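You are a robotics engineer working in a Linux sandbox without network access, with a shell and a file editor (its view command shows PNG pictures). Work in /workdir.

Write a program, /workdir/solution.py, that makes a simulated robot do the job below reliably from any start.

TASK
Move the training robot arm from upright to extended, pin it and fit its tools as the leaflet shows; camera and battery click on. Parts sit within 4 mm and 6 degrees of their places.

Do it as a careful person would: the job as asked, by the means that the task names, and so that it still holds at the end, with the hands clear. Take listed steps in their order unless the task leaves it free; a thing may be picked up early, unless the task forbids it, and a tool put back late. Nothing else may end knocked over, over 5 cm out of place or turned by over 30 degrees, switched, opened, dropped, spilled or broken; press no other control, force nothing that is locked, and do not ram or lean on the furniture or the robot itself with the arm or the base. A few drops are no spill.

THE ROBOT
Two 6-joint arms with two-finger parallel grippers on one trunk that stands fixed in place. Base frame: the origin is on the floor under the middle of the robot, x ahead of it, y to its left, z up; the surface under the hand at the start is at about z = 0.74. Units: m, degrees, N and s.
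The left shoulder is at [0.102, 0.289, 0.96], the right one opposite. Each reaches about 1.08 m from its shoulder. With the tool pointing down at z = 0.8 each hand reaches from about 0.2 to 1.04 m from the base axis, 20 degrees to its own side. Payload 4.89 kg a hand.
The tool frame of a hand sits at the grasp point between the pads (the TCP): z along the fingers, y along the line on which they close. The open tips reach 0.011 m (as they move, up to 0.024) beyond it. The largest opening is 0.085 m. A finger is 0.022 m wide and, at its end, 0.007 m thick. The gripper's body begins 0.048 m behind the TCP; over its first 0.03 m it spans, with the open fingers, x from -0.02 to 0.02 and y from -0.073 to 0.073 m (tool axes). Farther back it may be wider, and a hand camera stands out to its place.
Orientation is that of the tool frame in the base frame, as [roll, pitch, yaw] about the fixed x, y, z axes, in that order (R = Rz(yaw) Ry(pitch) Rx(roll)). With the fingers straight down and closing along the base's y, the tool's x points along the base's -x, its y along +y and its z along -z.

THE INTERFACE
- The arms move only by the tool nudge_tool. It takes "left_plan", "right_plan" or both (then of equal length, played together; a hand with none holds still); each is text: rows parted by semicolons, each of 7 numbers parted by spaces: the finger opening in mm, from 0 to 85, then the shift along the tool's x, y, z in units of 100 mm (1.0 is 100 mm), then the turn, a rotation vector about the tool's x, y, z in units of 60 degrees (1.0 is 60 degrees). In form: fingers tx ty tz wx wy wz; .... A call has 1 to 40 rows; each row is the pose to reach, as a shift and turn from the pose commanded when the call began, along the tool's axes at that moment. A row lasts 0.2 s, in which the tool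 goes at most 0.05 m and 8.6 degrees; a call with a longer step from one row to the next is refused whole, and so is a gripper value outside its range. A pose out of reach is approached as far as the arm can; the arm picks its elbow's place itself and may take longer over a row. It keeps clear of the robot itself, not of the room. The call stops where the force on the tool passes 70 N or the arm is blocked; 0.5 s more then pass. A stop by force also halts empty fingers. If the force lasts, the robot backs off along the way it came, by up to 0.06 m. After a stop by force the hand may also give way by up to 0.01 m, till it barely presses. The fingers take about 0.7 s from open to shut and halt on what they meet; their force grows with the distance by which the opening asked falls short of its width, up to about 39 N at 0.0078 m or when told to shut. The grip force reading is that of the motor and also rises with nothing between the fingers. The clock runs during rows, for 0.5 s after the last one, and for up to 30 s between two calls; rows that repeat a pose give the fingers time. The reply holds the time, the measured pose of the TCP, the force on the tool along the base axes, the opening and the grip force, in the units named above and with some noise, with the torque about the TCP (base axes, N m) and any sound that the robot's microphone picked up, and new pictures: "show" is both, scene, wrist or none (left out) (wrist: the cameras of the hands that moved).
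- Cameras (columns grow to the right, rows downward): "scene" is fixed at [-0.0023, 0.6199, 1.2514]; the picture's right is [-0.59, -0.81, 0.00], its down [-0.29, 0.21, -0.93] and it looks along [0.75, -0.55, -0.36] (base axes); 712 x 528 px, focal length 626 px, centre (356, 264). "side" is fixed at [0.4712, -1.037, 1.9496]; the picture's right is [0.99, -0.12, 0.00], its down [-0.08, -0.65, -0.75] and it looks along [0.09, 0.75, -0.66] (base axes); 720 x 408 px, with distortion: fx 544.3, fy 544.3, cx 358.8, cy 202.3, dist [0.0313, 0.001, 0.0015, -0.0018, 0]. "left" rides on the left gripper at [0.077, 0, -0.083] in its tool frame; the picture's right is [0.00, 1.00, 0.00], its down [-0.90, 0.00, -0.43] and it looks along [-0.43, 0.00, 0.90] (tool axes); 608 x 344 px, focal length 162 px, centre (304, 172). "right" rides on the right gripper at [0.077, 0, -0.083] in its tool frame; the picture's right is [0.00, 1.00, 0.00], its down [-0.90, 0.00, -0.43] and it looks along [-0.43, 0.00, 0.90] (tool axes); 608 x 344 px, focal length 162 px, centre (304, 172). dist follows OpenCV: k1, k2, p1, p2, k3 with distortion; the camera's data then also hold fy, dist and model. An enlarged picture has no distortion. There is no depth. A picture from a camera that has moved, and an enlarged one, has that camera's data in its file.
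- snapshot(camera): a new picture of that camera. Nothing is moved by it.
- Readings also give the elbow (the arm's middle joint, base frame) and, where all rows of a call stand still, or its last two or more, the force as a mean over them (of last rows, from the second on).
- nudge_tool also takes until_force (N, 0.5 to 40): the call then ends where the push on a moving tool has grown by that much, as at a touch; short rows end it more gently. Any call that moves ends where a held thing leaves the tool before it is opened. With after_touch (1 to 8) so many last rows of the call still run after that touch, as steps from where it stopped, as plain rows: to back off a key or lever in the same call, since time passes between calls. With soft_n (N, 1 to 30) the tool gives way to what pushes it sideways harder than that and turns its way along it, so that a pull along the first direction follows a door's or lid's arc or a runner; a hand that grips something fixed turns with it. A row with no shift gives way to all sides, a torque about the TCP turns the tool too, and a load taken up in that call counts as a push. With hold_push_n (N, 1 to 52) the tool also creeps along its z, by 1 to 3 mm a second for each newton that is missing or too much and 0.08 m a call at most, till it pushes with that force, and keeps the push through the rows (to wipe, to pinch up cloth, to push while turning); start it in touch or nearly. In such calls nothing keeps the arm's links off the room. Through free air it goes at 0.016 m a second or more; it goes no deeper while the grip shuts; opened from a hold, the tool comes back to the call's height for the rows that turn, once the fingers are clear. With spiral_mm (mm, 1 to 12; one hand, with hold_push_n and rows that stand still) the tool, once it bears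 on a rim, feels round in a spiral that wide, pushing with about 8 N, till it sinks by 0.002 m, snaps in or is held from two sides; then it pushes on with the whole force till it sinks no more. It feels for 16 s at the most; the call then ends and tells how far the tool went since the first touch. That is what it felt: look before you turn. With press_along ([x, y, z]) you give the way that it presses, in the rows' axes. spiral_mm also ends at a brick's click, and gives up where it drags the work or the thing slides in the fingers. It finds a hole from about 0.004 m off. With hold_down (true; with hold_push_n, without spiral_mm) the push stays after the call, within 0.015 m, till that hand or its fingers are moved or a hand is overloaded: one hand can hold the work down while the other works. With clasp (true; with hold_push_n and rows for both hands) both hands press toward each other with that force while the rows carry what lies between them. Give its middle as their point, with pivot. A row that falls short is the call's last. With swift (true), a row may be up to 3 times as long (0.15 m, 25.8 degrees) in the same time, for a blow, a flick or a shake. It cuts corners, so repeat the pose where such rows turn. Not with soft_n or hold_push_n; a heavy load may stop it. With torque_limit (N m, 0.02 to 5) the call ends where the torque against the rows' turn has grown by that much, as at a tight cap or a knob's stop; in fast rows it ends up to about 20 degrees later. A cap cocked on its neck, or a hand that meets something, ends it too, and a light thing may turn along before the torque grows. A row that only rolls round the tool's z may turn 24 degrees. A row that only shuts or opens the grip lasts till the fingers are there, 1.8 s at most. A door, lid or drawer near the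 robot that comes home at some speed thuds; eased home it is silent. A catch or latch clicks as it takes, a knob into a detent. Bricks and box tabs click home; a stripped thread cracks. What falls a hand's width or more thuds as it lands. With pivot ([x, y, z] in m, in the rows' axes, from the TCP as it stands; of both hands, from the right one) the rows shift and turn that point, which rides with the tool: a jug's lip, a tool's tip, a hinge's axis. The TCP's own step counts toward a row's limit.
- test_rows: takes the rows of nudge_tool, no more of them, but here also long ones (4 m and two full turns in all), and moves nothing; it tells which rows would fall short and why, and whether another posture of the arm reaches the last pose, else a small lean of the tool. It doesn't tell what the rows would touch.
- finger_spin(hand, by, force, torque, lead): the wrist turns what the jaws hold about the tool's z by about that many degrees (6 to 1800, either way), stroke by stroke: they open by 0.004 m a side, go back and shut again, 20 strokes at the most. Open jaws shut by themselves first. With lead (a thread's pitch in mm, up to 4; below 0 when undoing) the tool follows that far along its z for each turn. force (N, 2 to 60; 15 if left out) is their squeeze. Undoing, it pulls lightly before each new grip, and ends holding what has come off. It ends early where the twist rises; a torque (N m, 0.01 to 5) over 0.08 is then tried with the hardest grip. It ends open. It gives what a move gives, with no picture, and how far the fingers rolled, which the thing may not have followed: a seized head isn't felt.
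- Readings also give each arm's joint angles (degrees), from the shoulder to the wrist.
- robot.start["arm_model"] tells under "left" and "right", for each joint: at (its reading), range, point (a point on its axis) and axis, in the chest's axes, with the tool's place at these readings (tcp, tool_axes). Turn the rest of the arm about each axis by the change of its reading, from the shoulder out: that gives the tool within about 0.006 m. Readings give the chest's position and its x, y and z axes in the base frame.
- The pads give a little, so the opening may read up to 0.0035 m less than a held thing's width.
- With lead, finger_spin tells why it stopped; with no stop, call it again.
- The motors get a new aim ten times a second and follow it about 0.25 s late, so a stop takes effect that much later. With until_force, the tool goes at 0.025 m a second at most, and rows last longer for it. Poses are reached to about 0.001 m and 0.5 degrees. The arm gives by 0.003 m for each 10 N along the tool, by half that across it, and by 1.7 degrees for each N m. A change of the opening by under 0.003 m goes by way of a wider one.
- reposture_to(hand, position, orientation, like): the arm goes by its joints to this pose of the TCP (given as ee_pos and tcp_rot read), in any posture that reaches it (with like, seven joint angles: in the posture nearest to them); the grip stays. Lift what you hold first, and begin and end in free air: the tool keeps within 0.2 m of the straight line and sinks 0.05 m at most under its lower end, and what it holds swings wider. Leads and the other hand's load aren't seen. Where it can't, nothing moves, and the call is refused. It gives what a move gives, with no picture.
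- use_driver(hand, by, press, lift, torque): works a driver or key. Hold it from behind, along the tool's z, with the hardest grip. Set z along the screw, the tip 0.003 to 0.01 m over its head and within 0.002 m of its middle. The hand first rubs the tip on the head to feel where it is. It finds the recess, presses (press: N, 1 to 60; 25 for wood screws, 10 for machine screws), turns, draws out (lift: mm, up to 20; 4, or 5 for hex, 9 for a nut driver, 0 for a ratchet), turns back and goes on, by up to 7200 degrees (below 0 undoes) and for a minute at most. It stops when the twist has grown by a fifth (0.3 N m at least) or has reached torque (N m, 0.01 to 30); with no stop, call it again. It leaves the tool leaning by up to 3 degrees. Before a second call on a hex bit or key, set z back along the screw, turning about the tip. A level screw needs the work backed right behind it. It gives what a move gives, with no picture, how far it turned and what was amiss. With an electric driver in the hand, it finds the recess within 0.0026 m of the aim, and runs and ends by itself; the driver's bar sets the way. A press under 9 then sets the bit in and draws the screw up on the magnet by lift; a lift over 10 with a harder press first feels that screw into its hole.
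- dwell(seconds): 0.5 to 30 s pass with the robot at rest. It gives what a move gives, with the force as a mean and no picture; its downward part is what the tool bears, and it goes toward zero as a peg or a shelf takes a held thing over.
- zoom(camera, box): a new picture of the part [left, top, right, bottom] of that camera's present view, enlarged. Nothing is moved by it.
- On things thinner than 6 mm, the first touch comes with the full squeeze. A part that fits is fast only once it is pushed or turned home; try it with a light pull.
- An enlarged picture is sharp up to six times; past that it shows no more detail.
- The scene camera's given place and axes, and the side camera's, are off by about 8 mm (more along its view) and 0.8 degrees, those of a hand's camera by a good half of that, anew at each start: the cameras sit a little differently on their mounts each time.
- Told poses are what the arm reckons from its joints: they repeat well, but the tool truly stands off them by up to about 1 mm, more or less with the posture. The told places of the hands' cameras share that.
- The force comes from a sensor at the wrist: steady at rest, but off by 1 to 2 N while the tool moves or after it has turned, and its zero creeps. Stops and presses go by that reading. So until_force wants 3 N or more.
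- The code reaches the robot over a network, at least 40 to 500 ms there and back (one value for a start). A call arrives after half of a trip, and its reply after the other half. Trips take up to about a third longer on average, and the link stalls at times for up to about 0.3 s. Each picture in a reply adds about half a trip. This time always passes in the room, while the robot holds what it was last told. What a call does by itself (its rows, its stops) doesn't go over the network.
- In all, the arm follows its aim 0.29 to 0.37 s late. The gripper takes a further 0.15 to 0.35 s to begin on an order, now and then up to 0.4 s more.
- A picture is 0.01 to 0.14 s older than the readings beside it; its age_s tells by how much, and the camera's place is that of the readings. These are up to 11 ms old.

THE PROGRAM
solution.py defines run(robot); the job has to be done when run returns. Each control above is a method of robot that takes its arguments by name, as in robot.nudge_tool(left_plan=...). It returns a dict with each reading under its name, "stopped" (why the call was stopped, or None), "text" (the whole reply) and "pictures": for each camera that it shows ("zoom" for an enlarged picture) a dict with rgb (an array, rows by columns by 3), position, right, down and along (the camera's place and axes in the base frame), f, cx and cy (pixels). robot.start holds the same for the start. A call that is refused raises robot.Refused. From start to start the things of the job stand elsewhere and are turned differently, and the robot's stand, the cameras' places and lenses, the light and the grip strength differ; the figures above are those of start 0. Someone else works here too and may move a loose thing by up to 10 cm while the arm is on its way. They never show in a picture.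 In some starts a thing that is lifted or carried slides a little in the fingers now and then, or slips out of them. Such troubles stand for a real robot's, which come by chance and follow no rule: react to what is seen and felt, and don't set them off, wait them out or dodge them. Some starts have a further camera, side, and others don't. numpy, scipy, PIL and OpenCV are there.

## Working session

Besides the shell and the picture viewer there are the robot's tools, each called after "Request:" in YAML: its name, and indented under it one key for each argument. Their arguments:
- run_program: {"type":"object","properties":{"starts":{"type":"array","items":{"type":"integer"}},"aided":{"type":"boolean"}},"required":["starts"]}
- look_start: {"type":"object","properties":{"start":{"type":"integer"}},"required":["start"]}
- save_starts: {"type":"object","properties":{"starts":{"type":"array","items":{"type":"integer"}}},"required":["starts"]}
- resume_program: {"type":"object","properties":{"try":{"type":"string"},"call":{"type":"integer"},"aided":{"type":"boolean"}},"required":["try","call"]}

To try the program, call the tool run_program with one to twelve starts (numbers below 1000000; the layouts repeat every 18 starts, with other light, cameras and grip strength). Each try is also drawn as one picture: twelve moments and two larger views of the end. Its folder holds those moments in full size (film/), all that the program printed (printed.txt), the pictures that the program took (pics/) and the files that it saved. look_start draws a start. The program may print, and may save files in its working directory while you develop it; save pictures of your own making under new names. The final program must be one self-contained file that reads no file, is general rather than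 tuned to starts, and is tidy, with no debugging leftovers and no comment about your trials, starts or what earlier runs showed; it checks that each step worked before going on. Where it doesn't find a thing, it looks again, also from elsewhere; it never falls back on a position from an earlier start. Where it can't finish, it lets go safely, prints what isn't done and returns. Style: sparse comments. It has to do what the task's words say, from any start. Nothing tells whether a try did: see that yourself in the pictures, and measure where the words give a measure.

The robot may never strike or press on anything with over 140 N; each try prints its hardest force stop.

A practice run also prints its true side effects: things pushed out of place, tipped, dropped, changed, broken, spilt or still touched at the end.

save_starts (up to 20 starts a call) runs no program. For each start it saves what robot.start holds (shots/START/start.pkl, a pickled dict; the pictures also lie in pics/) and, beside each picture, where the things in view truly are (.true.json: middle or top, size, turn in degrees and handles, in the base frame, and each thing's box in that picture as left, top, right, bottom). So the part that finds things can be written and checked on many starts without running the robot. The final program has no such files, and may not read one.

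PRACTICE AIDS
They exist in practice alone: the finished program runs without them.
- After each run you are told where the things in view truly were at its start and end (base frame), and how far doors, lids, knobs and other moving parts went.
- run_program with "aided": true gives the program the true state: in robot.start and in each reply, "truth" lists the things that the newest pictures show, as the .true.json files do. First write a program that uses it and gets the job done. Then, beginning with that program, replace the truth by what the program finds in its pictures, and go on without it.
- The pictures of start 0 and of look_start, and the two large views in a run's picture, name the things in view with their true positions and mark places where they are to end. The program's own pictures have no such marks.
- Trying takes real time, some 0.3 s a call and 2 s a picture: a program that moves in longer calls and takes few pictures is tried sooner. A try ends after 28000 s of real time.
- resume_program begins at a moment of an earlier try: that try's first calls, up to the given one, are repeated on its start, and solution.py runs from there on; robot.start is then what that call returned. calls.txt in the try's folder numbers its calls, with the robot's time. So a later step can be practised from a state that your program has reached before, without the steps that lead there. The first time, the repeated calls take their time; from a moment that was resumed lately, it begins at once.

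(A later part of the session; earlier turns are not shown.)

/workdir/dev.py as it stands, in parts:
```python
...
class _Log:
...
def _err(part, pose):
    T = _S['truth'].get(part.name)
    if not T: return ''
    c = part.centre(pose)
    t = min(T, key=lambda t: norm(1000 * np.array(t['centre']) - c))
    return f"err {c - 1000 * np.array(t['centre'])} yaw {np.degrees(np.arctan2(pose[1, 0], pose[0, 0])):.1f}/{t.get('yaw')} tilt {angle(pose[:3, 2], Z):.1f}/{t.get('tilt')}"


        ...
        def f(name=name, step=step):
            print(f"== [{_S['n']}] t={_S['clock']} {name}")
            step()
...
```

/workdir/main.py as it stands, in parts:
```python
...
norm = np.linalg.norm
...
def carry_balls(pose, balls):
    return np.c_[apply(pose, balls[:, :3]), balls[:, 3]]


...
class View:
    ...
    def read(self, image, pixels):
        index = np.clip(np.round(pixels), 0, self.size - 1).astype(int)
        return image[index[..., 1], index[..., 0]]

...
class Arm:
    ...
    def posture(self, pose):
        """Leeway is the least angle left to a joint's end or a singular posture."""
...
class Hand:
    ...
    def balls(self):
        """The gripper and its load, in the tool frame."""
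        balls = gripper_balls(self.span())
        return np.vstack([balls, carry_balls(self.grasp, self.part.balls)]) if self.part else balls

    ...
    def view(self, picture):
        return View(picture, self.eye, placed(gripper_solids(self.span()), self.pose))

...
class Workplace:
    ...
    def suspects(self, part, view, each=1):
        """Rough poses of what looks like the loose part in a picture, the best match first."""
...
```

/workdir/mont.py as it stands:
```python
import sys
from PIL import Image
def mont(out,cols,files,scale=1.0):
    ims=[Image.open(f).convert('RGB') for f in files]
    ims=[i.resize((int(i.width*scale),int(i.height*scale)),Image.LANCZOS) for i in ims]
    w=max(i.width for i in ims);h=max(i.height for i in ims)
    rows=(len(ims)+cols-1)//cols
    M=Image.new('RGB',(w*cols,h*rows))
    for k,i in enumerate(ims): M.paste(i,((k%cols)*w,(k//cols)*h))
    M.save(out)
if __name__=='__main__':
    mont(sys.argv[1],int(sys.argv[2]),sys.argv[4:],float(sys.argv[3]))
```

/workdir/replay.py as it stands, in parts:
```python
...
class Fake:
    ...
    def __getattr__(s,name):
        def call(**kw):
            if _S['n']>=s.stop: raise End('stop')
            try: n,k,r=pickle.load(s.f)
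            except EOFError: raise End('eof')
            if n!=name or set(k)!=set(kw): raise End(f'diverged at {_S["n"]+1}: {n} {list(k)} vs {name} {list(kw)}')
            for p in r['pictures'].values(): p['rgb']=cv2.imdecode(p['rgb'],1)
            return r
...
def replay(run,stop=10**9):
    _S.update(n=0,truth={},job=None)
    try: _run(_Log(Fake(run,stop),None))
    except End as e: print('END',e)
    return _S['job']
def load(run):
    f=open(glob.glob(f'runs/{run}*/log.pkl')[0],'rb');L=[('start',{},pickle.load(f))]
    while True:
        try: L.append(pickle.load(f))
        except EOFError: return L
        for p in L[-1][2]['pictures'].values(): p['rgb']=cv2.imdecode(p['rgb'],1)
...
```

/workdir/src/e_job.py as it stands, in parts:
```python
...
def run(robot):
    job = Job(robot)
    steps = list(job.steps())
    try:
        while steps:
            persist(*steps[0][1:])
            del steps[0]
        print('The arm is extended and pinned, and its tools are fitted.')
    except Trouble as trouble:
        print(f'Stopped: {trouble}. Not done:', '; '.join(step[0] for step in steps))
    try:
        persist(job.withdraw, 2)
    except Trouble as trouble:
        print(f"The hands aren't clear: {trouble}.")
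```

```bash
cd /workdir; ls runs/013_start2; grep -E "press_in|INHAND|TRUTH|NOTE|recognise|calls" runs/013_start2/log.txt | cut -c1-170; grep -E "measure_grasp" runs/013_start2/log.txt | cut -c1-200 | awk 'NR%5==1||NR%5==2'
```

```text
calls.txt
film
film.png
log.pkl
log.txt
pics
printed.txt
solution.py
   [51] fit recognise q=0.85 d=[-0. -0.  1.][ 0.  0. -0.] pin at [-13.7 115.   33.6] err [ 0.2 -0.8  0.5] yaw -174.8/-90.0 tilt 91.7/92
   [51] recognise pin True views 1 seat True err [ 0.2 -0.8  0.5] yaw -174.8/-90.0 tilt 91.7/92 from home [115.2   1.7] (0.1s)
   [69] press_in pin True left [-0.8  0.2 -0.1]  (0.0s)
   [74] fit recognise q=0.96 d=[0.  0.3 1. ][-0.1  0.  -0.1] pin at [-6.  18.5 95.5] err [-0.4 -0.5  1.1] yaw -82.7/-90.0 tilt 90.0/91
   [74] recognise pin True views 1 seat True err [-0.4 -0.5  1.1] yaw -82.7/-90.0 tilt 90.0/91 from home [1.  0.1] (0.1s)
   [76] fit recognise q=0.99 d=[ 0.  -0.1  1.2][0.1 0.  0. ] pin at [-13.9 164.9  33.6] err [ 0.2 -0.9  0.6] yaw -176.2/-90.0 tilt 91.7/92
   [76] recognise pin True views 1 seat True err [ 0.2 -0.9  0.6] yaw -176.2/-90.0 tilt 91.7/92 from home [315.4   1.7] (0.1s)
   [92] press_in pin True left [-0.1  0.1  0.2]  (0.0s)
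   [97] fit recognise q=0.77 d=[-0.   0.2  0.9][-0.1  0.  -0.1] pin at [  -5.9 -105.2  195.9] err [-0.7 -0.5  0.1] yaw -86.3/-90.0 tilt 90.0/91
   [97] recognise pin True views 1 seat True err [-0.7 -0.5  0.1] yaw -86.3/-90.0 tilt 90.0/91 from home [0.9 0.1] (0.0s)
   [99] fit recognise q=0.98 d=[-0.  0.  1.][ 0. -0. -0.] pin at [-13.7 215.   33.6] err [ 0.5 -0.8  0.7] yaw -174.1/-90.0 tilt 91.7/92
   [99] recognise pin True views 1 seat True err [ 0.5 -0.8  0.7] yaw -174.1/-90.0 tilt 91.7/92 from home [462.1   1.7] (0.0s)
   [117] press_in pin True left [-0.1  0.1  0.4]  (0.0s)
   [122] fit recognise q=0.95 d=[0.  0.1 1.4][-0.1  0.  -0. ] pin at [  -6.4 -229.7  158.6] err [ 0.4 -0.8  0.5] yaw -75.9/-90.0 tilt 90.0/91
   [122] recognise pin True views 1 seat True err [ 0.4 -0.8  0.5] yaw -75.9/-90.0 tilt 90.0/91 from home [1.4 0.1] (0.0s)
   [124] fit recognise q=0.92 d=[ 1.4 -0.2 -0. ][-0.  -0.   5.5] camera at [-186.5   13.1   13.9] err [ 0.1 -1.1  0.5] yaw -99.5/-99.0 tilt 0.0/0
   [124] fit recognise q=0.65 d=[ 0.3  0.  -0. ][-0.  -0.   5.6] camera at [-184.5   24.9   13.9] err [ 2.1 10.7  0.5] yaw 80.6/-99.0 tilt 0.0/0
   [124] recognise camera True views 1 seat False err [ 0.1 -1.1  0.5] yaw -99.5/-99.0 tilt 0.0/0 from home [340.1   9.4] (0.1s)
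   [139] NOTE ['heard: snap']
   [140] press_in camera True left [-0.2 -0.   0.5] snap (0.0s)
   [145] fit recognise q=0.97 d=[-0.2  0.   0.1][ 0.  -0.  -0.3] camera at [  28.  -176.8  197.1] err [-0.  -1.2  0.2] yaw -90.5/-91.0 tilt 0.1/0
   [145] recognise camera True views 1 seat True err [-0.  -1.2  0.2] yaw -90.5/-91.0 tilt 0.1/0 from home [0.2 0.3] (0.0s)
   [147] fit recognise q=0.91 d=[-0.9 -0.8 -0. ][ 0.  -0.  -1.4] nutrunner at [-118.8 -306.1   76.8] err [-0.3 -0.7  0.5] yaw -1.4/-153.0 tilt 0.1/0
   [147] fit recognise q=0.91 d=[-0.4 -1.7 -0. ][ 0.  -0.   2.1] nutrunner at [-118.8 -306.1   76.8] err [-0.3 -0.7  0.5] yaw 2.1/-153.0 tilt 0.1/0
   [147] fit recognise q=0.90 d=[-3.   0.6 -0. ][ 0.  -0.  -0.7] nutrunner at [-118.8 -306.1   76.8] err [-0.3 -0.7  0.5] yaw -0.7/-153.0 tilt 0.1/0
   [147] fit recognise q=0.92 d=[ 0.   4.9 -0. ][ 0.  -0.  -0.5] nutrunner at [-118.8 -306.1   76.8] err [-0.3 -0.7  0.5] yaw -0.5/-153.0 tilt 0.1/0
   [147] recognise nutrunner True views 1 seat False err [-0.3 -0.7  0.5] yaw -0.5/-153.0 tilt 0.1/0 from home [134.9   0.1] (0.4s)
   [163] press_in nutrunner True left [0.1 0.3 0.7]  (0.0s)
   [168] fit recognise q=0.82 d=[0.  0.2 0.7][-0.1 -0.1 -0. ] nutrunner at [   0.  -284.6  137.7] err [-0.4 -0.8  0.5] yaw -0.2/-152.0 tilt 0.1/0
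   [168] recognise nutrunner True views 1 seat True err [-0.4 -0.8  0.5] yaw -0.2/-152.0 tilt 0.1/0 from home [0.7 0.1] (0.1s)
   [170] fit recognise q=0.97 d=[ 1.5 -0.8 -0. ][ 0.  -0.   1.4] battery at [-213.1 -145.    15.9] err [-0.1 -0.1  1. ] yaw 1.4/171.0 tilt 0.0/0
   [170] recognise battery True views 1 seat False err [-0.1 -0.1  1. ] yaw 1.4/171.0 tilt 0.0/0 from home [326.8   0.2] (0.1s)
   [185] NOTE ['heard: snap']
   [186] press_in battery True left [-0.   0.5  0.4] snap (0.0s)
   [191] fit recognise q=0.93 d=[0.  0.2 0.7][-0.   0.1  0. ] battery at [   0.  -284.6  221.2] err [-0.4 -1.  -0. ] yaw -0.2/168.0 tilt 0.2/0
   [191] recognise battery True views 1 seat True err [-0.4 -1.  -0. ] yaw -0.2/168.0 tilt 0.2/0 from home [0.7 0.1] (0.1s)
   [198] fit recognise q=0.96 d=[0.  0.1 0. ][-0.   0.   0.1] pin at [-5.  18.3 95.5] err [ 0.6 -0.7  1.1] yaw -85.5/-90.0 tilt 90.0/91
   [198] recognise pin True views 1 seat True err [ 0.6 -0.7  1.1] yaw -85.5/-90.0 tilt 90.0/91 from home [0.1 0. ] (0.1s)
   [198] fit recognise q=0.98 d=[0.1 0.2 0.5][-0.1  0.  -0.1] pin at [  -5.5 -105.2  196. ] err [-0.3 -0.5  0.3] yaw -84.6/-90.0 tilt 90.0/91
   [198] recognise pin True views 1 seat True err [-0.3 -0.5  0.3] yaw -84.6/-90.0 tilt 90.0/91 from home [0.5 0.1] (0.1s)
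   [198] fit recognise q=0.92 d=[-0.1  0.5  1.4][-0.2 -0.1  0.1] pin at [  -6.4 -229.3  158.4] err [ 0.4 -0.5  0.3] yaw -132.1/-90.0 tilt 90.1/91
   [198] recognise pin True views 1 seat True err [ 0.4 -0.5  0.3] yaw -132.1/-90.0 tilt 90.1/91 from home [1.5 0.3] (0.0s)
   [198] fit recognise q=0.90 d=[-0.1  0.   0.2][-0.  -0.  -0.3] camera at [  28.  -176.9  197.2] err [-0.  -1.2  0.3] yaw -90.5/-91.0 tilt 0.2/0
   [198] recognise camera True views 1 seat True err [-0.  -1.2  0.3] yaw -90.5/-91.0 tilt 0.2/0 from home [0.3 0.3] (0.0s)
   [198] fit recognise q=0.81 d=[ 0.1  0.1 -0. ][-0.  -0.1 -0. ] nutrunner at [   0.1 -284.7  137. ] err [-0.3 -0.9 -0.3] yaw -0.2/-152.0 tilt 0.2/0
   [198] recognise nutrunner True views 1 seat True err [-0.3 -0.9 -0.3] yaw -0.2/-152.0 tilt 0.2/0 from home [0.1 0.1] (0.1s)
   [198] fit recognise q=0.80 d=[0.  0.1 0.1][ 0.   0.1 -0. ] battery at [   0.  -284.7  220.6] err [-0.4 -1.1 -0.7] yaw -0.2/168.0 tilt 0.2/0
   [198] recognise battery True views 1 seat True err [-0.4 -1.1 -0.7] yaw -0.2/168.0 tilt 0.2/0 from home [0.1 0.1] (0.1s)
   [] calls 199 clock 387.8 cpu 21
   [65] fit measure_grasp q=0.93 d=[ 0.3 -0.5 -0.2][ 0.1 -0.1  0.4] pin at [-62.8  17.9  96.2] err [-0.2 -0.9  0.8] yaw -129.2/-90.0 tilt 90.2/90
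   [65] fit measure_grasp q=0.97 d=[ 0.7 -0.5 -0.6][0.1 0.1 0.4] pin at [-63.2  17.9  96.6] err [-0.6 -1.   1.2] yaw -90.5/-90.0 tilt 90.0/90
   [88] fit measure_grasp q=0.96 d=[-0.4 -0.4 -0.4][0.2 0.3 0.1] pin at [ -63.2 -105.9  195.4] err [ 0.  -1.   0.7] yaw -15.6/-90.0 tilt 89.5/89
   [88] fit measure_grasp q=0.97 d=[-0.2 -0.4 -0.8][0.2 0.6 0.1] pin at [ -63.4 -105.9  195.6] err [-0.2 -1.   0.9] yaw -9.6/-90.0 tilt 89.2/89
   [113] fit measure_grasp q=0.98 d=[ 0.1 -0.5  0. ][ 0.1 -0.2  0.4] pin at [ -63.6 -231.7  159.3] err [-0.9 -0.6  1.2] yaw -176.7/-90.0 tilt 90.3/90
   [113] fit measure_grasp q=0.98 d=[ 0.1 -0.5  0. ][ 0.1 -0.2  0.4] pin at [ -63.6 -231.7  159.3] err [-0.9 -0.6  1.2] yaw -177.1/-90.0 tilt 90.3/90
   [136] fit measure_grasp q=0.93 d=[ 0.3 -0.1  0.1][ 0.1 -0.5 -0. ] camera at [  27.8 -177.3  225. ] err [-0.2 -0.8  0.1] yaw -90.4/-91.0 tilt 0.9/1
   [136] fit measure_grasp q=0.96 d=[ 0.2 -0.1  0.3][ 0.1 -0.8 -0. ] camera at [  27.8 -177.2  224.9] err [-0.2 -0.7 -0.1] yaw -90.4/-91.0 tilt 1.2/1
   [157] fit measure_grasp q=0.78 d=[ 0.1 -0.5  0.3][ 0.2  0.3 -0. ] nutrunner at [  -0.  -285.3  246.2] err [-0.4 -0.7 -0.1] yaw -0.2/-153.0 tilt 0.7/1
   [157] fit measure_grasp q=0.79 d=[-0.2 -0.5  0.5][0.2 0.5 0. ] nutrunner at [   0.1 -285.3  245.9] err [-0.3 -0.7 -0.3] yaw -0.2/-153.0 tilt 0.8/1
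   [182] fit measure_grasp q=0.96 d=[-0.1 -0.6  0.4][ 0.2  0.4 -0. ] battery at [   1.3 -285.2  248.5] err [-0.1 -0.6  0.3] yaw 0.0/168.0 tilt 0.6/1
   [182] fit measure_grasp q=0.96 d=[-0.2 -0.6  0.6][ 0.2  0.5 -0. ] battery at [   1.4 -285.2  248.4] err [-0.  -0.6  0.1] yaw 0.0/168.0 tilt 0.7/1
```

```bash
cd /workdir && cat runs/013_start2/printed.txt | head -5; head -3 runs/013_start2/calls.txt; cat > sm.py <<'EOF'
"""sm.py PREFIX: anomalies of runs"""
import sys,glob,re
for d in sorted(glob.glob(f'runs/{sys.argv[1]}*'),key=lambda s:(s[:8],int(s.split('start')[1]))):
    L=open(d+'/log.txt').read().split('\n');out=[];last=None;home=[]
    for i,l in enumerate(L):
        l=l.strip()
        if 'INHAND' in l:
            v=[float(x) for x in re.findall(r'-?\d+\.\d*',l.split('off')[1])[:4]]
            if last is None or max(abs(a-b) for a,b in zip(v,last))>1.5: out.append(l[:110]);last=v
        elif ' take ' in l: last=None
        elif 'TRUTH' in l: out.append(l[:75]+' '+l[l.index('tilt'):][:10])
        elif 'NOTE' in l and "['heard: snap']" not in l: out.append(l[:120])
        elif 'press_in' in l and ('False' in l or (('camera' in l or 'battery' in l) and 'snap' not in l)): out.append(l[:70])
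        elif '] measure_grasp' in l and (last or 'True' in l): out.append(l[:100])
        elif '] recognise' in l and ('False views' in l or 'views 1' not in l): out.append(l[:118])
        elif l and not l.startswith(('[','==','The arm is')): out.append('>> '+l[:150])
        elif ' fit aim' in l and float(l.split('q=')[1][:4])<.65: out.append(l[:80])
        if '] recognise' in l and 'from home' in l: home.append(l.split('from home [')[1].split()[0])
    print('##',d[5:],L[-2].strip()[3:],'home',' '.join(home[-6:]))
    for o in out[:int(sys.argv[2]) if len(sys.argv)>2 else 14]: print('  ',re.sub(' +',' ',o))
EOF
python3 sm.py 013
```

```text
[198] The arm is extended and pinned, and its tools are fitted.
1 0.2 s snapshot
2 0.4 s snapshot
3 0.5 s snapshot
## 013_start1 calls 222 clock 457.9 cpu 24 home 0.1 0.5 0.4 0.1 0.4 0.3
   [129] TRUTH camera moved by [17. 60. 0.] to [0.477, 0.03, 0.754] yaw 54.0 tilt 0 tcp
   [130] fit aim q=0.00 d=[-0. 0. 0.][0. 0. 0.] camera at [-100.4 -179.3 14.3] 
   >> Trying again: the camera isn't where it was.
   [201] INHAND off [-0.4 0.1 12.3] tilt -0.2 gap 0.03 25.6 tcp [ 561.2 -135.2 1009.1]
   [202] measure_grasp battery True err [ 0.4 0.3 -0.2] yaw -0.1/-160.0 tilt 0.6/0 (0.3s)
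   [204] measure_grasp battery False err [0.7 0.1 0.2] yaw -0.1/-160.0 tilt 0.2/0 (0.3s)
## 013_start2 calls 199 clock 387.8 cpu 21 home 0.1 0.5 1.5 0.3 0.1 0.1
## 013_start4 calls 211 clock 462.3 cpu 21 home 0.4 0.5 0.4 0.1 0.3 0.2
   [68] INHAND off [-1.9 -0.2 1.4] tilt -0.2 gap 0.0175 36.3 tcp [ 676.1 -368.2 847.9]
   [177] TRUTH battery moved by [ 52. -47. 0.] to [0.718, -0.3, 0.755] yaw 1 tilt 0 tcp
   [178] fit aim q=0.00 d=[-0. 0. 0.][0. 0. 0.] battery at [-160.4 91.7 15.5]
   >> Trying again: the battery isn't where it was.
```

Request:
run_program:
  starts: [5,6,7,8,9,10,11,12]
  aided: true

```text
start 5: the program ran to its end; ended at 500 s after 220 calls; force stops 0; side effects: none; picture: runs/014_start5/film.png
truly, at the start (base frame, m): lock pin middle [0.447, 0.265, 0.774], turned -90.0 degrees; lock pin middle [0.447, 0.215, 0.774], turned -90.0 degrees; lock pin middle [0.447, 0.165, 0.774], turned -90.0 degrees; model nutrunner middle [0.271, -0.234, 0.816], turned -50.0 degrees; round battery middle [0.24, -0.125, 0.755], turned -27.0 degrees; vision camera middle [0.29, 0.061, 0.754], turned -66.0 degrees; forearm middle [0.488, 0.051, 1.024], turned to -0.0 degrees (shut 0.0, open 55.0); wrist ring middle [0.46, 0.058, 1.095], turned to -0.0 degrees (shut 0.0, open 75.0); upper arm middle [0.46, 0.05, 0.895], turned to -0.0 degrees (shut 0.0, open 50.0); leaflet middle [0.805, 0.323, 0.873], turned -90.0 degrees
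truly, at the end (base frame, m): lock pin middle [0.455, -0.18, 0.898], turned -90.0 degrees; lock pin middle [0.455, -0.056, 0.936], turned -90.0 degrees; lock pin middle [0.455, 0.068, 0.835], turned -90.0 degrees; model nutrunner middle [0.46, -0.235, 0.877], turned -44.0 degrees; round battery middle [0.46, -0.235, 0.961], turned -14.0 degrees; vision camera middle [0.488, -0.127, 0.937], turned -90.0 degrees
truly, parts that move: forearm turns from 0 (shut) to 55 (open) degrees: -0 at the start, -0 to 55 on the way, 55 at the end; wrist ring turns from 0 (shut) to 75 (open) degrees: -0 at the start, -0 to 75 on the way, 75 at the end; upper arm turns from 0 (shut) to 50 (open) degrees: -0 at the start, -0 to 50 on the way, 50 at the end
[218] The arm is extended and pinned, and its tools are fitted.

start 6: the program ran to its end; ended at 61 s after 23 calls; force stops 0; side effects: none; picture: runs/014_start6/film.png
truly, at the start (base frame, m): lock pin middle [0.747, 0.265, 0.774], turned -90.0 degrees; lock pin middle [0.747, 0.215, 0.774], turned -90.0 degrees; lock pin middle [0.747, 0.165, 0.774], turned -90.0 degrees; model nutrunner middle [0.576, -0.085, 0.816], turned 82.0 degrees; round battery middle [0.643, -0.282, 0.755], turned 89.0 degrees; vision camera middle [0.646, -0.178, 0.754], turned -122.0 degrees; wrist ring middle [0.76, 0.058, 1.095], turned to -0.0 degrees (shut 0.0, open 75.0); forearm middle [0.788, 0.051, 1.024], turned to -0.0 degrees (shut 0.0, open 55.0); upper arm middle [0.76, 0.05, 0.895], turned to -0.0 degrees (shut 0.0, open 50.0)
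truly, at the end (base frame, m): lock pin middle [0.747, 0.265, 0.774], turned -90.0 degrees; lock pin middle [0.747, 0.215, 0.774], turned -90.0 degrees; lock pin middle [0.747, 0.165, 0.774], turned -90.0 degrees; model nutrunner middle [0.576, -0.085, 0.816], turned 82.0 degrees; round battery middle [0.643, -0.282, 0.755], turned 89.0 degrees; vision camera middle [0.646, -0.178, 0.754], turned -122.0 degrees; wrist ring middle [0.76, -0.152, 1.005], turned to -0.0 degrees (shut 0.0, open 75.0); forearm middle [0.788, -0.102, 0.953], turned to 0.3 degrees (shut 0.0, open 55.0); upper arm middle [0.76, -0.004, 0.87], turned to 50.0 degrees (shut 0.0, open 50.0)
truly, parts that move: wrist ring turns from 0 (shut) to 75 (open) degrees: -0 at the start, -0 to -0 on the way, -0 at the end; forearm turns from 0 (shut) to 55 (open) degrees: -0 at the start, -0 to 0.3 on the way, 0.3 at the end; upper arm turns from 0 (shut) to 50 (open) degrees: -0 at the start, -0 to 50 on the way, 50 at the end
[21] Trying again: the left arm fell short.
[22] Trying again: the left arm fell short.
[23] Stopped: the left arm fell short. Not done:
[23] Trying again: the left arm has no free way.
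[23] The hands aren't clear: the left arm has no free way.

start 7: the program ran to its end; ended at 443 s after 219 calls; force stops 0; side effects: none; picture: runs/014_start7/film.png
truly, at the start (base frame, m): lock pin middle [0.447, 0.265, 0.774], turned -90.0 degrees; lock pin middle [0.447, 0.215, 0.774], turned -90.0 degrees; lock pin middle [0.447, 0.165, 0.774], turned -90.0 degrees; model nutrunner middle [0.357, -0.24, 0.816], turned -20.0 degrees; round battery middle [0.349, -0.11, 0.755], turned 170.0 degrees; vision camera middle [0.289, -0.018, 0.754], turned 28.0 degrees; forearm middle [0.488, 0.051, 1.024], turned to -0.0 degrees (shut 0.0, open 55.0); wrist ring middle [0.46, 0.058, 1.095], turned to -0.0 degrees (shut 0.0, open 75.0); leaflet middle [0.763, 0.23, 0.873], turned -86.0 degrees; upper arm middle [0.46, 0.05, 0.895], turned to -0.0 degrees (shut 0.0, open 50.0)
truly, at the end (base frame, m): lock pin middle [0.455, -0.18, 0.898], turned -90.0 degrees; lock pin middle [0.454, -0.056, 0.936], turned -90.0 degrees; lock pin middle [0.455, 0.068, 0.835], turned -90.0 degrees; model nutrunner middle [0.46, -0.235, 0.877], turned -15.0 degrees; round battery middle [0.46, -0.235, 0.961], turned 170.0 degrees; vision camera middle [0.488, -0.127, 0.937], turned -90.0 degrees
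truly, parts that move: forearm turns from 0 (shut) to 55 (open) degrees: -0 at the start, -0 to 55 on the way, 55 at the end; wrist ring turns from 0 (shut) to 75 (open) degrees: -0 at the start, -0 to 75 on the way, 75 at the end; upper arm turns from 0 (shut) to 50 (open) degrees: -0 at the start, -0 to 50 on the way, 50 at the end
[109] Trying again: a part has been moved into the way.
[217] The arm is extended and pinned, and its tools are fitted.

start 8: the program ran to its end; ended at 527 s after 210 calls; force stops 0; side effects: none; picture: runs/014_start8/film.png
truly, at the start (base frame, m): lock pin middle [0.547, 0.365, 0.774], turned -90.0 degrees; lock pin middle [0.547, 0.315, 0.774], turned -90.0 degrees; lock pin middle [0.547, 0.265, 0.774], turned -90.0 degrees; model nutrunner middle [0.373, -0.071, 0.816], turned -58.0 degrees; round battery middle [0.625, -0.224, 0.755], turned 68.0 degrees; vision camera middle [0.404, 0.263, 0.754], turned 15.0 degrees; forearm middle [0.588, 0.151, 1.024], turned to -0.0 degrees (shut 0.0, open 55.0); wrist ring middle [0.56, 0.158, 1.095], turned to -0.0 degrees (shut 0.0, open 75.0); upper arm middle [0.56, 0.15, 0.895], turned to -0.0 degrees (shut 0.0, open 50.0); leaflet middle [0.744, 0.323, 0.873], turned -84.0 degrees
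truly, at the end (base frame, m): lock pin middle [0.555, -0.08, 0.898], turned -90.0 degrees; lock pin middle [0.555, 0.044, 0.936], turned -90.0 degrees; lock pin middle [0.555, 0.168, 0.835], turned -90.0 degrees; model nutrunner middle [0.56, -0.135, 0.877], turned -47.0 degrees; round battery middle [0.56, -0.135, 0.961], turned 85.0 degrees; vision camera middle [0.588, -0.027, 0.937], turned -90.0 degrees
truly, parts that move: forearm turns from 0 (shut) to 55 (open) degrees: -0 at the start, -0 to 55 on the way, 55 at the end; wrist ring turns from 0 (shut) to 75 (open) degrees: -0 at the start, -0 to 75 on the way, 75 at the end; upper arm turns from 0 (shut) to 50 (open) degrees: -0 at the start, -0 to 50 on the way, 50 at the end
[208] The arm is extended and pinned, and its tools are fitted.

start 9: the program ran to its end; ended at 508 s after 232 calls; force stops 0; side effects: none; picture: runs/014_start9/film.png
truly, at the start (base frame, m): lock pin middle [0.547, 0.265, 0.774], turned -90.0 degrees; lock pin middle [0.547, 0.215, 0.774], turned -90.0 degrees; lock pin middle [0.547, 0.165, 0.774], turned -90.0 degrees; model nutrunner middle [0.558, -0.366, 0.816], turned -79.0 degrees; round battery middle [0.449, -0.011, 0.755], turned 108.0 degrees; vision camera middle [0.612, -0.357, 0.754], turned -91.0 degrees; wrist ring middle [0.56, 0.058, 1.095], turned to -0.0 degrees (shut 0.0, open 75.0); forearm middle [0.588, 0.051, 1.024], turned to -0.0 degrees (shut 0.0, open 55.0); upper arm middle [0.56, 0.05, 0.895], turned to -0.0 degrees (shut 0.0, open 50.0)
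truly, at the end (base frame, m): lock pin middle [0.555, -0.18, 0.898], turned -90.0 degrees; lock pin middle [0.555, -0.055, 0.936], turned -90.0 degrees; lock pin middle [0.555, 0.068, 0.835], turned -90.0 degrees; model nutrunner middle [0.56, -0.235, 0.877], turned -76.0 degrees; round battery middle [0.56, -0.235, 0.961], turned 103.0 degrees; vision camera middle [0.588, -0.127, 0.937], turned -90.0 degrees
truly, parts that move: wrist ring turns from 0 (shut) to 75 (open) degrees: -0 at the start, -0 to 75 on the way, 75 at the end; forearm turns from 0 (shut) to 55 (open) degrees: -0 at the start, -0 to 55 on the way, 55 at the end; upper arm turns from 0 (shut) to 50 (open) degrees: -0 at the start, -0 to 50 on the way, 50 at the end
[145] Trying again: the camera slipped out of the fingers.
[231] The arm is extended and pinned, and its tools are fitted.

start 10: the program ran to its end; ended at 559 s after 259 calls; force stops 0; side effects: none; picture: runs/014_start10/film.png
truly, at the start (base frame, m): lock pin middle [0.647, 0.665, 0.774], turned -90.0 degrees; lock pin middle [0.647, 0.615, 0.774], turned -90.0 degrees; lock pin middle [0.647, 0.565, 0.774], turned -90.0 degrees; model nutrunner middle [0.536, 0.291, 0.816], turned 132.0 degrees; round battery middle [0.658, -0.051, 0.755], turned -98.0 degrees; vision camera middle [0.536, 0.601, 0.754], turned -134.0 degrees; wrist ring middle [0.66, 0.458, 1.095], turned to -0.0 degrees (shut 0.0, open 75.0); forearm middle [0.688, 0.451, 1.024], turned to -0.0 degrees (shut 0.0, open 55.0); upper arm middle [0.66, 0.45, 0.895], turned to -0.0 degrees (shut 0.0, open 50.0)
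truly, at the end (base frame, m): lock pin middle [0.655, 0.22, 0.898], turned -90.0 degrees; lock pin middle [0.655, 0.344, 0.936], turned -90.0 degrees; lock pin middle [0.655, 0.468, 0.835], turned -90.0 degrees; model nutrunner middle [0.66, 0.165, 0.877], turned 130.0 degrees; round battery middle [0.66, 0.165, 0.961], turned -98.0 degrees; vision camera middle [0.688, 0.273, 0.937], turned -91.0 degrees
truly, parts that move: wrist ring turns from 0 (shut) to 75 (open) degrees: -0 at the start, -0 to 75 on the way, 75 at the end; forearm turns from 0 (shut) to 55 (open) degrees: -0 at the start, -0 to 55 on the way, 55 at the end; upper arm turns from 0 (shut) to 50 (open) degrees: -0 at the start, -0 to 50 on the way, 50 at the end
[132] Trying again: the camera isn't where it was.
[148] Trying again: the camera can't be made out in the fingers.
[258] The arm is extended and pinned, and its tools are fitted.

start 11: the program ran to its end; ended at 483 s after 224 calls; force stops 0; side effects: none; picture: runs/014_start11/film.png
truly, at the start (base frame, m): lock pin middle [0.647, 0.365, 0.774], turned -90.0 degrees; lock pin middle [0.647, 0.315, 0.774], turned -90.0 degrees; lock pin middle [0.647, 0.265, 0.774], turned -90.0 degrees; model nutrunner middle [0.679, -0.2, 0.816], turned 124.0 degrees; round battery middle [0.726, -0.275, 0.755], turned 19.0 degrees; vision camera middle [0.557, -0.014, 0.754], turned 27.0 degrees; wrist ring middle [0.66, 0.158, 1.095], turned to -0.0 degrees (shut 0.0, open 75.0); forearm middle [0.688, 0.151, 1.024], turned to -0.0 degrees (shut 0.0, open 55.0); upper arm middle [0.66, 0.15, 0.895], turned to -0.0 degrees (shut 0.0, open 50.0); leaflet middle [0.911, 0.454, 0.873], turned -85.0 degrees
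truly, at the end (base frame, m): lock pin middle [0.655, -0.08, 0.898], turned -90.0 degrees; lock pin middle [0.655, 0.045, 0.936], turned -90.0 degrees; lock pin middle [0.655, 0.168, 0.835], turned -90.0 degrees; model nutrunner middle [0.66, -0.135, 0.877], turned 134.0 degrees; round battery middle [0.66, -0.135, 0.961], turned 9.0 degrees; vision camera middle [0.688, -0.027, 0.937], turned -90.0 degrees
truly, parts that move: wrist ring turns from 0 (shut) to 75 (open) degrees: -0 at the start, -0 to 75 on the way, 75 at the end; forearm turns from 0 (shut) to 55 (open) degrees: -0 at the start, -0 to 55 on the way, 55 at the end; upper arm turns from 0 (shut) to 50 (open) degrees: -0 at the start, -0 to 50 on the way, 50 at the end
[182] Trying again: the battery isn't where it was.
[222] The arm is extended and pinned, and its tools are fitted.

start 12: the program ran to its end; ended at 60 s after 24 calls; force stops 0; side effects: none; picture: runs/014_start12/film.png
truly, at the start (base frame, m): lock pin middle [0.647, 0.265, 0.774], turned -90.0 degrees; lock pin middle [0.647, 0.215, 0.774], turned -90.0 degrees; lock pin middle [0.647, 0.165, 0.774], turned -90.0 degrees; model nutrunner middle [0.482, -0.185, 0.816], turned 152.0 degrees; round battery middle [0.575, -0.234, 0.755], turned -59.0 degrees; vision camera middle [0.721, 0.155, 0.754], turned -114.0 degrees; wrist ring middle [0.66, 0.058, 1.095], turned to -0.0 degrees (shut 0.0, open 75.0); forearm middle [0.688, 0.051, 1.024], turned to -0.0 degrees (shut 0.0, open 55.0); upper arm middle [0.66, 0.05, 0.895], turned to -0.0 degrees (shut 0.0, open 50.0)
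truly, at the end (base frame, m): lock pin middle [0.647, 0.265, 0.774], turned -90.0 degrees; lock pin middle [0.647, 0.215, 0.774], turned -90.0 degrees; lock pin middle [0.647, 0.165, 0.774], turned -90.0 degrees; model nutrunner middle [0.482, -0.185, 0.816], turned 152.0 degrees; round battery middle [0.575, -0.234, 0.755], turned -59.0 degrees; vision camera middle [0.721, 0.155, 0.754], turned -114.0 degrees; wrist ring middle [0.66, -0.152, 1.005], turned to -0.0 degrees (shut 0.0, open 75.0); forearm middle [0.688, -0.102, 0.953], turned to 0.3 degrees (shut 0.0, open 55.0); upper arm middle [0.66, -0.004, 0.87], turned to 50.0 degrees (shut 0.0, open 50.0)
truly, parts that move: wrist ring turns from 0 (shut) to 75 (open) degrees: -0 at the start, -0 to -0 on the way, -0 at the end; forearm turns from 0 (shut) to 55 (open) degrees: -0 at the start, -0 to 0.3 on the way, 0.3 at the end; upper arm turns from 0 (shut) to 50 (open) degrees: -0 at the start, -0 to 50 on the way, 50 at the end
[21] Trying again: the left arm fell short.
[22] Trying again: the left arm fell short.
[23] Stopped: the left arm fell short. Not done:
[24] Trying again: the left arm fell short.
[24] The hands aren't clear: the left arm has no free way.
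```

```bash
cd /workdir; python3 sm.py 014 22; cat > t9.py <<'EOF'
import sys
from replay import *
L=load(sys.argv[1])
for i in range(int(sys.argv[2]),int(sys.argv[3])+1):
    n,k,r=L[i]
    if n=='nudge_tool':
        s='left' if 'left_plan' in k else 'right'
        print(i,s,len(k[s+'_plan'].split(';')),r[s+'_ee_pos'],r[s+'_tcp_rot'],r[s+'_joint angles'],r[s+'_ft_force'],r[s+'_finger_gap'],[l for l in r['text'].split('\n') if not l.startswith(('left_', 'right_', 'chest', 'clock')) and 'joints allow' not in l and 'as much as was asked' not in l])
EOF
python3 t9.py 014_start6 17 22; python3 t9.py 014_start12 19 21
```

```text
## 014_start5 calls 220 clock 500.1 cpu 30 home 0.1 0.3 0.3 0.5 0.6 0.5
   [147] NOTE ['left hand out of reach, approached as far as the arm can: row 7 (row 7: the arm would meet the other arm; s
   [153] NOTE ['left hand out of reach, approached as far as the arm can: row 2 (row 2: the arm would meet the other arm; s
   [154] NOTE ['left hand out of reach, approached as far as the arm can: row 1 (row 1: the arm would meet the other arm; s
   [169] recognise nutrunner True views 3 seat False err [ 0.6 -0.5 0.5] yaw 7.8/-50.0 tilt 0.1/0 from home [198.3 0. 
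## 014_start6 calls 23 clock 60.5 cpu 9 home 
   [21] NOTE ['left hand out of reach, approached as far as the arm can: row 12 (row 12: joint 3 at its end (1 is at the sh
   >> Trying again: the left arm fell short.
   [22] NOTE ['left hand out of reach, approached as far as the arm can: row 3 (row 3: joint 3 at its end (1 is at the shou
   >> Trying again: the left arm fell short.
   [23] NOTE ['left hand out of reach, approached as far as the arm can: row 3 (row 3: joint 3 at its end (1 is at the shou
   >> Stopped: the left arm fell short. Not done: turn the elbow to its stop; turn the wrist to its stop; check the extended arm; pin the shoulder; pin the 
   >> Trying again: the left arm has no free way.
   >> The hands aren't clear: the left arm has no free way.
## 014_start7 calls 219 clock 443.4 cpu 23 home 0.3 0.6 0.2 0.5 0.5 0.6
   >> Trying again: a part has been moved into the way.
## 014_start8 calls 210 clock 527.3 cpu 22 home 0.2 0.6 0.4 0.1 0.4 0.4
   [67] INHAND off [-1.5 -0.2 1.4] tilt 0.3 gap 0.018 21.8 tcp [479.5 168.3 850.7]
   [91] INHAND off [-1.7 0.2 1.5] tilt -0.8 gap 0.018 22.3 tcp [486.8 44.8 956.7]
   [113] INHAND off [-1.7 -0.2 1.4] tilt -0.0 gap 0.018 21.2 tcp [472.1 -79.9 913.8]
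   [114] measure_grasp pin False err [-1.8 -0.1 1.9] yaw -147.5/-90.0 tilt 90.2/90 (0.2s)
   [138] INHAND off [0.6 1.7 1. ] tilt -0.2 gap 0.026 22.1 tcp [588. -19.9 980.8]
   [160] INHAND off [-1.8 0.4 1.1] tilt -0.2 gap 0.03 21.8 tcp [ 559.2 -135.1 1036.1]
## 014_start9 calls 232 clock 508.2 cpu 27 home 0.2 0.5 0.4 0.1 0.7 0.3
   [68] INHAND off [-1.1 0.6 1.6] tilt 0.0 gap 0.0175 40.7 tcp [530.3 67.7 850.5]
   [144] INHAND off [-141.1 2. 142.7] tilt -0.5 gap 0.0 32.9 tcp [ 652.4 -360.1 970.7]
   [144] NOTE ['stopped in row 12 (right hand): the held thing left the tool; the commanded pose is now the measured one']
   >> Trying again: the camera slipped out of the fingers.
   [157] recognise camera True views 3 seat False err [ 0.1 -1.3 -0.5] yaw -91.0/-91.0 tilt 0.8/0 from home [298.7 1.2]
   [171] INHAND off [-1.7 0.4 -1.3] tilt -0.3 gap 0.0259 40.9 tcp [ 587.3 -116. 972.2]
   [212] INHAND off [-0.7 -0.8 10.9] tilt 0.9 gap 0.0297 40.9 tcp [ 561. -235.1 1010. ]
   [213] measure_grasp battery True err [ 0.1 -0.2 -1. ] yaw 0.1/103.0 tilt 0.8/1 (0.3s)
   [215] measure_grasp battery False err [-0.6 -0.8 -0.4] yaw 0.1/103.0 tilt 0.3/0 (0.3s)
## 014_start10 calls 259 clock 558.7 cpu 35 home 0.5 0.8 0.8 0.4 0.8 0.4
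   [130] TRUTH camera moved by [47. 62. 0.] to [0.583, 0.663, 0.754] yaw -138 tilt 0 tcp
   [131] fit aim q=0.00 d=[0. 0. 0.][0. 0. 0.] camera at [-125. 150.5 13.8] err
   >> Trying again: the camera isn't where it was.
   [141] fit aim q=0.59 d=[ 0.3 0.1 -0. ][0. 0. 0.2] camera at [-68.6 220.6 13.
   [143] fit aim q=0.61 d=[ 0.2 -0. -0. ][0. 0. 0.1] camera at [-68.4 220.6 13.
   [145] INHAND off [11.9 -0.3 0.4] tilt -0.3 gap 0.0259 38.9 tcp [587.7 666.6 787. ]
   >> Trying again: the camera can't be made out in the fingers.
   [164] measure_grasp camera False err [12.2 -0.9 -0.5] yaw -0.0/180.0 tilt 0.4/1 (0.2s)
   [168] press_in camera True left [-0. 0.1 -0.3] (0.0s)
   [185] recognise camera True views 3 seat False err [ 0.8 -0.5 -0.3] yaw 179.1/179.0 tilt 0.3/0 from home [313.1 90.7]
## 014_start11 calls 224 clock 482.9 cpu 23 home 0.4 0.5 0.5 0.3 0.3 0.2
   [65] INHAND off [0.4 1.8 1.4] tilt -0.2 gap 0.0179 30.9 tcp [579.8 168. 850.9]
   [180] TRUTH battery moved by [-19. -63. 0.] to [0.707, -0.338, 0.755] yaw tilt 0 tcp
   [181] fit aim q=0.00 d=[0. 0. 0.][0. 0. 0.] battery at [ 66.5 -425.3 14.7] er
   >> Trying again: the battery isn't where it was.
   [185] recognise battery False views 1 seat False (0.1s)
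   [192] recognise battery False views 1 seat False (0.1s)
## 014_start12 calls 24 clock 60.0 cpu 6 home 
   [21] NOTE ['left hand out of reach, approached as far as the arm can: row 13 (row 13: joint 3 at its end (1 is at the sh
   >> Trying again: the left arm fell short.
   [22] NOTE ['left hand out of reach, approached as far as the arm can: row 1 (row 1: joint 3 at its end (1 is at the shou
   >> Trying again: the left arm fell short.
   [23] NOTE ['left hand out of reach, approached as far as the arm can: row 3 (row 3: joint 3 at its end (1 is at the shou
   >> Stopped: the left arm fell short. Not done: turn the elbow to its stop; turn the wrist to its stop; check the extended arm; pin the shoulder; pin the 
   [24] NOTE ['left hand out of reach, approached as far as the arm can: row 2 (row 2: joint 3 at its end (1 is at the shou
   >> Trying again: the left arm fell short.
   >> The hands aren't clear: the left arm has no free way.
17 left 8 [0.6642, 0.0073, 0.9985] [-179.9, 32.9, -179.9] [28.8, 25.6, 0.0, 93.6, 148.7, 105.2, 24.9] [1.4, -0.7, -0.2] 0.0 []
18 left 3 [0.6642, 0.0073, 0.9986] [-179.9, 32.9, -179.9] [28.8, 25.6, 0.0, 93.6, 148.7, 105.2, 24.9] [1.2, -0.3, -0.1] 0.0851 []
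20 left 3 [0.6642, 0.0073, 0.9986] [-179.9, 32.9, -179.9] [28.8, 25.6, 0.0, 93.6, 148.7, 105.2, 24.9] [1.5, -0.3, 0.4] 0.0 []
21 left 16 [0.7581, -0.0882, 1.1209] [180.0, 9.8, 179.9] [28.4, 60.7, 0.0, 2.6, 72.0, 94.7, 28.0] [-0.7, 0.8, -0.1] 0.0 ['left hand out of reach, approached as far as the arm can: row 12 (row 12: joint 3 at its end (1 is at the shoulder); short by 0.029 m and 5.0 degrees)']
22 left 8 [0.7581, -0.0882, 1.121] [180.0, 9.8, 179.9] [28.4, 61.1, 0.0, 1.6, 71.4, 94.7, 28.0] [0.6, -0.1, 0.3] 0.0 ['left hand out of reach, approached as far as the arm can: row 3 (row 3: joint 3 at its end (1 is at the shoulder); short by 0.008 m and 1.0 degrees)']
20 left 3 [0.565, 0.0087, 0.9971] [179.9, 32.8, 179.3] [33.7, 16.7, 0.0, 106.4, 151.5, 107.2, 28.6] [-0.4, -0.3, 0.5] 0.0 []
21 left 16 [0.689, -0.1214, 1.122] [-180.0, 2.3, 179.6] [31.8, 58.6, 0.0, 4.3, 64.9, 91.2, 31.4] [-1.4, -1.1, -1.9] 0.0 ['left hand out of reach, approached as far as the arm can: row 13 (row 13: joint 3 at its end (1 is at the shoulder); short by 0.004 m and 1.0 degrees)']
```

```bash
cd /workdir && python3 t9.py 014_start5 146 154 | cut -c1-260; python3 - <<'EOF'
import pickle,numpy as np
s=pickle.load(open('/workdir/shots/5/start.pkl','rb'))
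print(s['arm_model']['left']['range'], np.round(s['arm_model']['left']['point'],3).tolist(), np.round(s['arm_model']['right']['point'],3).tolist())
EOF
grep -E "^   \[(13[2-9]|14[0-3])\]" runs/014_start10/log.txt | cut -c1-170 | head; python3 replay.py 014_start10 137 143 >/dev/null; ls pics/f_*
```

```text
147 left 14 [0.3246, -0.2205, 1.0302] [179.9, 3.7, -179.8] [57.6, 26.5, 0.0, 74.1, 102.4, 93.2, 57.7] [5.7, 3.5, -4.1] 0.0848 ['left hand out of reach, approached as far as the arm can: row 7 (row 7: the arm would meet the other arm; short by 0.016 m and 2.0 d
148 left 6 [0.323, -0.2202, 1.0282] [-179.8, 0.0, 179.7] [56.5, 26.9, 0.0, 73.3, 100.4, 89.9, 56.1] [5.7, 3.6, -4.2] 0.0848 []
153 left 8 [0.3117, -0.229, 1.0284] [179.7, -0.1, -179.8] [57.7, 27.7, 0.0, 71.8, 99.3, 90.1, 57.9] [6.5, 3.4, -4.3] 0.0848 ['left hand out of reach, approached as far as the arm can: row 2 (row 2: the arm would meet the other arm; short by 0.005 m and 0.0 deg
154 left 8 [0.3119, -0.229, 1.0285] [179.8, -0.1, -179.8] [57.7, 27.7, 0.0, 71.8, 99.3, 90.0, 57.8] [6.2, 3.6, -4.2] 0.0848 ['left hand out of reach, approached as far as the arm can: row 1 (row 1: the arm would meet the other arm; short by 0.004 m and 0.0 deg
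[[-170.0, 170.0], [-95.0, 112.0], [0.0, 0.0], [2.0, 164.0], [-66.0, 273.0], [-170.0, 170.0], [-175.0, 175.0]] [[0.06, 0.42, 0.0], [0.066, 0.282, 0.0], [0.066, 0.282, 0.0], [0.142, 0.416, 0.417], [0.524, 0.433, 0.328], [0.529, 0.306, 0.328], [0.629, 0.31, 0.228]] [[0.06, -0.42, 0.0], [0.016, -0.289, 0.0], [0.016, -0.289, 0.0], [0.128, -0.39, 0.418], [0.494, -0.268, 0.346], [0.454, -0.147, 0.346], [0.548, -0.115, 0.246]]
   [135] fit recognise q=0.61 d=[-0.2 -0.1 -0. ][-0.  -0.  -3.5] camera at [-77.9 212.5  13.8] err [ 0.2 -1.3 -0.1] yaw -138.5/-138.0 tilt 0.0/0
   [135] fit recognise q=0.73 d=[-4.7 -1.4 -0. ][-0.  -0.  11.4] camera at [-68.9 220.5  13.8] err [ 9.3  6.7 -0.2] yaw 41.4/-138.0 tilt 0.0/0
   [135] recognise camera True views 1 seat False err [ 9.3  6.7 -0.2] yaw 41.4/-138.0 tilt 0.0/0 from home [448.3 131.5] (0.1s)
   [135] take left camera width 26 cost 4.1 open 48 coords [ 25.  582.1 777.1  -0.   -0.   41.4] (0.1s)
   [140] feel {'step': 5} hit=False short [-0.1 -0.5 -0.1] F [ 0.1 -0.6  0.2] gap 48.0 (0.0s)
   [141] fit aim q=0.59 d=[ 0.3  0.1 -0. ][0.  0.  0.2] camera at [-68.6 220.6  13.8] err [ 9.5  6.8 -0.2] yaw 41.6/-138.0 tilt 0.0/0
   [142] feel {'step': 5} hit=False short [0.  1.1 0.4] F [-0.2 -0.3 -0.2] gap 48.0 (0.0s)
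   [143] fit aim q=0.61 d=[ 0.2 -0.  -0. ][0.  0.  0.1] camera at [-68.4 220.6  13.7] err [ 9.7  6.8 -0.2] yaw 41.7/-138.0 tilt 0.0/0
pics/f_141_0.png
pics/f_143_0.png
```

```bash
cd /workdir && cat > t10.py <<'EOF'
import io,contextlib
from replay import *
for stop in (147,148,153):
    with contextlib.redirect_stdout(io.StringIO()): job=replay('014_start5',stop)
    h,o=job.hand,job.idle_hand
    A=np.vstack([h.arm.posture(h.pose).balls,carry_balls(h.pose,h.balls())]);B=o.arm.posture(o.pose).balls
    D=norm(A[:,None,:3]-B[None,:,:3],axis=2)-A[:,None,3]-B[None,:,3]
    for lo,hi in((0,17),(17,len(A))):
        i,j=np.unravel_index(D[lo:hi].argmin(),D[lo:hi].shape);print(stop,i+lo,j,D[lo:hi].min().round(),A[i+lo],B[j])
print(B)
L=load('014_start5');print([ (i,L[i][2]['left_ft_force']) for i in (60,100,130,143,145,160) if 'left_ft_force' in L[i][2]])
EOF
python3 t10.py;python3 replay.py 014_start10 135 135 >/dev/null; python3 mont.py pics/m.png 1 0.6 pics/f_135_0.png
```

```text
147 16 1 55.0 [ 309.  -221.  1271.8   48. ] [ 182.5 -298.4 1298.5   48. ]
147 83 0 69.0 [ 313.3 -220.8 1204.8   46. ] [ 185.3 -319.  1230.8   48. ]
148 16 1 68.0 [ 323.  -219.4 1270.3   48. ] [ 182.5 -298.4 1298.5   48. ]
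148 83 0 78.0 [ 323.  -219.6 1203.2   46. ] [ 185.3 -319.  1230.8   48. ]
153 16 1 53.0 [ 312.1 -230.3 1270.5   48. ] [ 182.5 -298.4 1298.5   48. ]
153 83 0 63.0 [ 312.  -229.9 1203.4   46. ] [ 185.3 -319.  1230.8   48. ]
[[ 185.3 -319.  1230.8   48. ]
 [ 182.5 -298.4 1298.5   48. ]
 [ 179.6 -277.9 1366.3   48. ]
 [ 114.7 -286.8 1366.3   48. ]
 [  49.8 -295.8 1366.3   48. ]
 [  57.5 -351.1 1369.9   48. ]
 [  65.1 -406.5 1373.6   48. ]
 [  72.8 -461.8 1377.2   48. ]
 [  80.4 -517.2 1380.8   48. ]
 [  88.  -572.6 1384.5   48. ]
 [  95.7 -627.9 1388.1   48. ]
 [ 103.3 -683.3 1391.8   48. ]
 [ 145.3 -677.5 1391.8   48. ]
 [ 187.3 -671.7 1391.8   48. ]
 [ 229.2 -665.9 1391.8   48. ]
 [ 236.1 -715.4 1391.8   48. ]
 [ 242.9 -765.  1391.8   48. ]]
[(130, [0.4, 0.2, 0.2]), (143, [0.4, 0.3, -0.9]), (145, [6.1, 3.4, -4.9]), (160, [6.2, 3.1, -3.8])]
```

View /workdir/pics/m.png

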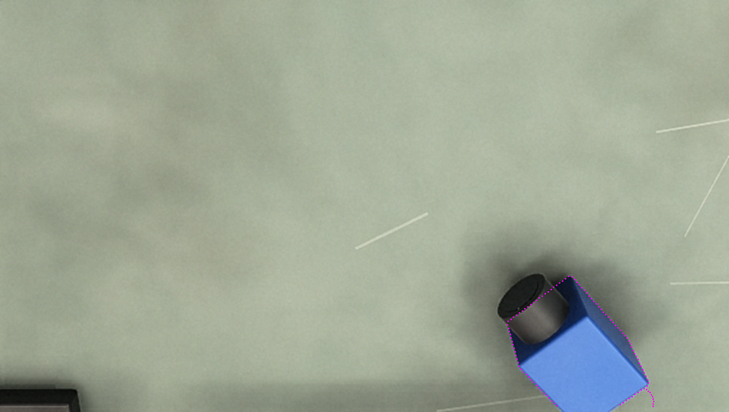

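```bash
cd /workdir && cat > t10.py <<'EOF'
import io,contextlib
from replay import *
import replay as R
for stop in (107,108,109):
    with contextlib.redirect_stdout(io.StringIO()): job=replay('014_start7',stop)
    print(stop,[(t.name,None if t.pose is None else R._err(t,t.pose)) for t in job.tools])
L=load('014_start7');v=job.hand.view(L[109][2]['pictures'][job.hand.side])
for t in job.tools: print(t.name,[(round(f.quality,2),R._err(t,f.pose)) for f in job.place.suspects(t,v)])
cv2.imwrite('pics/m.png',v.raw[...,::-1])
EOF
python3 t10.py
```

```text
107 [('camera', 'err [-3.4 -4.8 -0.6] yaw -60.0/28.0 tilt 0.0/0'), ('nutrunner', 'err [5.3 9.3 9.4] yaw 0.0/-20.0 tilt 0.0/0'), ('battery', 'err [ 1.2  0.8 -0.1] yaw 0.0/170.0 tilt 0.0/0')]
108 [('camera', 'err [-3.4 -4.8 -0.6] yaw -60.0/28.0 tilt 0.0/0'), ('nutrunner', 'err [5.3 9.3 9.4] yaw 0.0/-20.0 tilt 0.0/0'), ('battery', 'err [ 1.2  0.8 -0.1] yaw 0.0/170.0 tilt 0.0/0')]
109 [('camera', 'err [-3.4 -4.8 -0.6] yaw -60.0/28.0 tilt 0.0/0'), ('nutrunner', 'err [-1.7  2.4 -0.6] yaw 0.0/-20.0 tilt 0.0/0'), ('battery', 'err [ 1.2  0.8 -0.1] yaw 0.0/170.0 tilt 0.0/0')]
camera [(np.float64(0.7), 'err [ 2.1  2.8 -0.6] yaw 30.0/28.0 tilt 0.0/0')]
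nutrunner [(np.float64(0.71), 'err [-1.7  2.4 -0.6] yaw 0.0/-20.0 tilt 0.0/0'), (np.float64(0.34), 'err [  2.3 -11.   -0.6] yaw 0.0/-20.0 tilt 0.0/0')]
battery [(np.float64(0.59), 'err [ 1.8 -0.8 -0.1] yaw 0.0/170.0 tilt 0.0/0')][ WARN:0@32.818] global loadsave.cpp:1063 imwrite_ Unsupported depth image for selected encoder is fallbacked to CV_8U.
```

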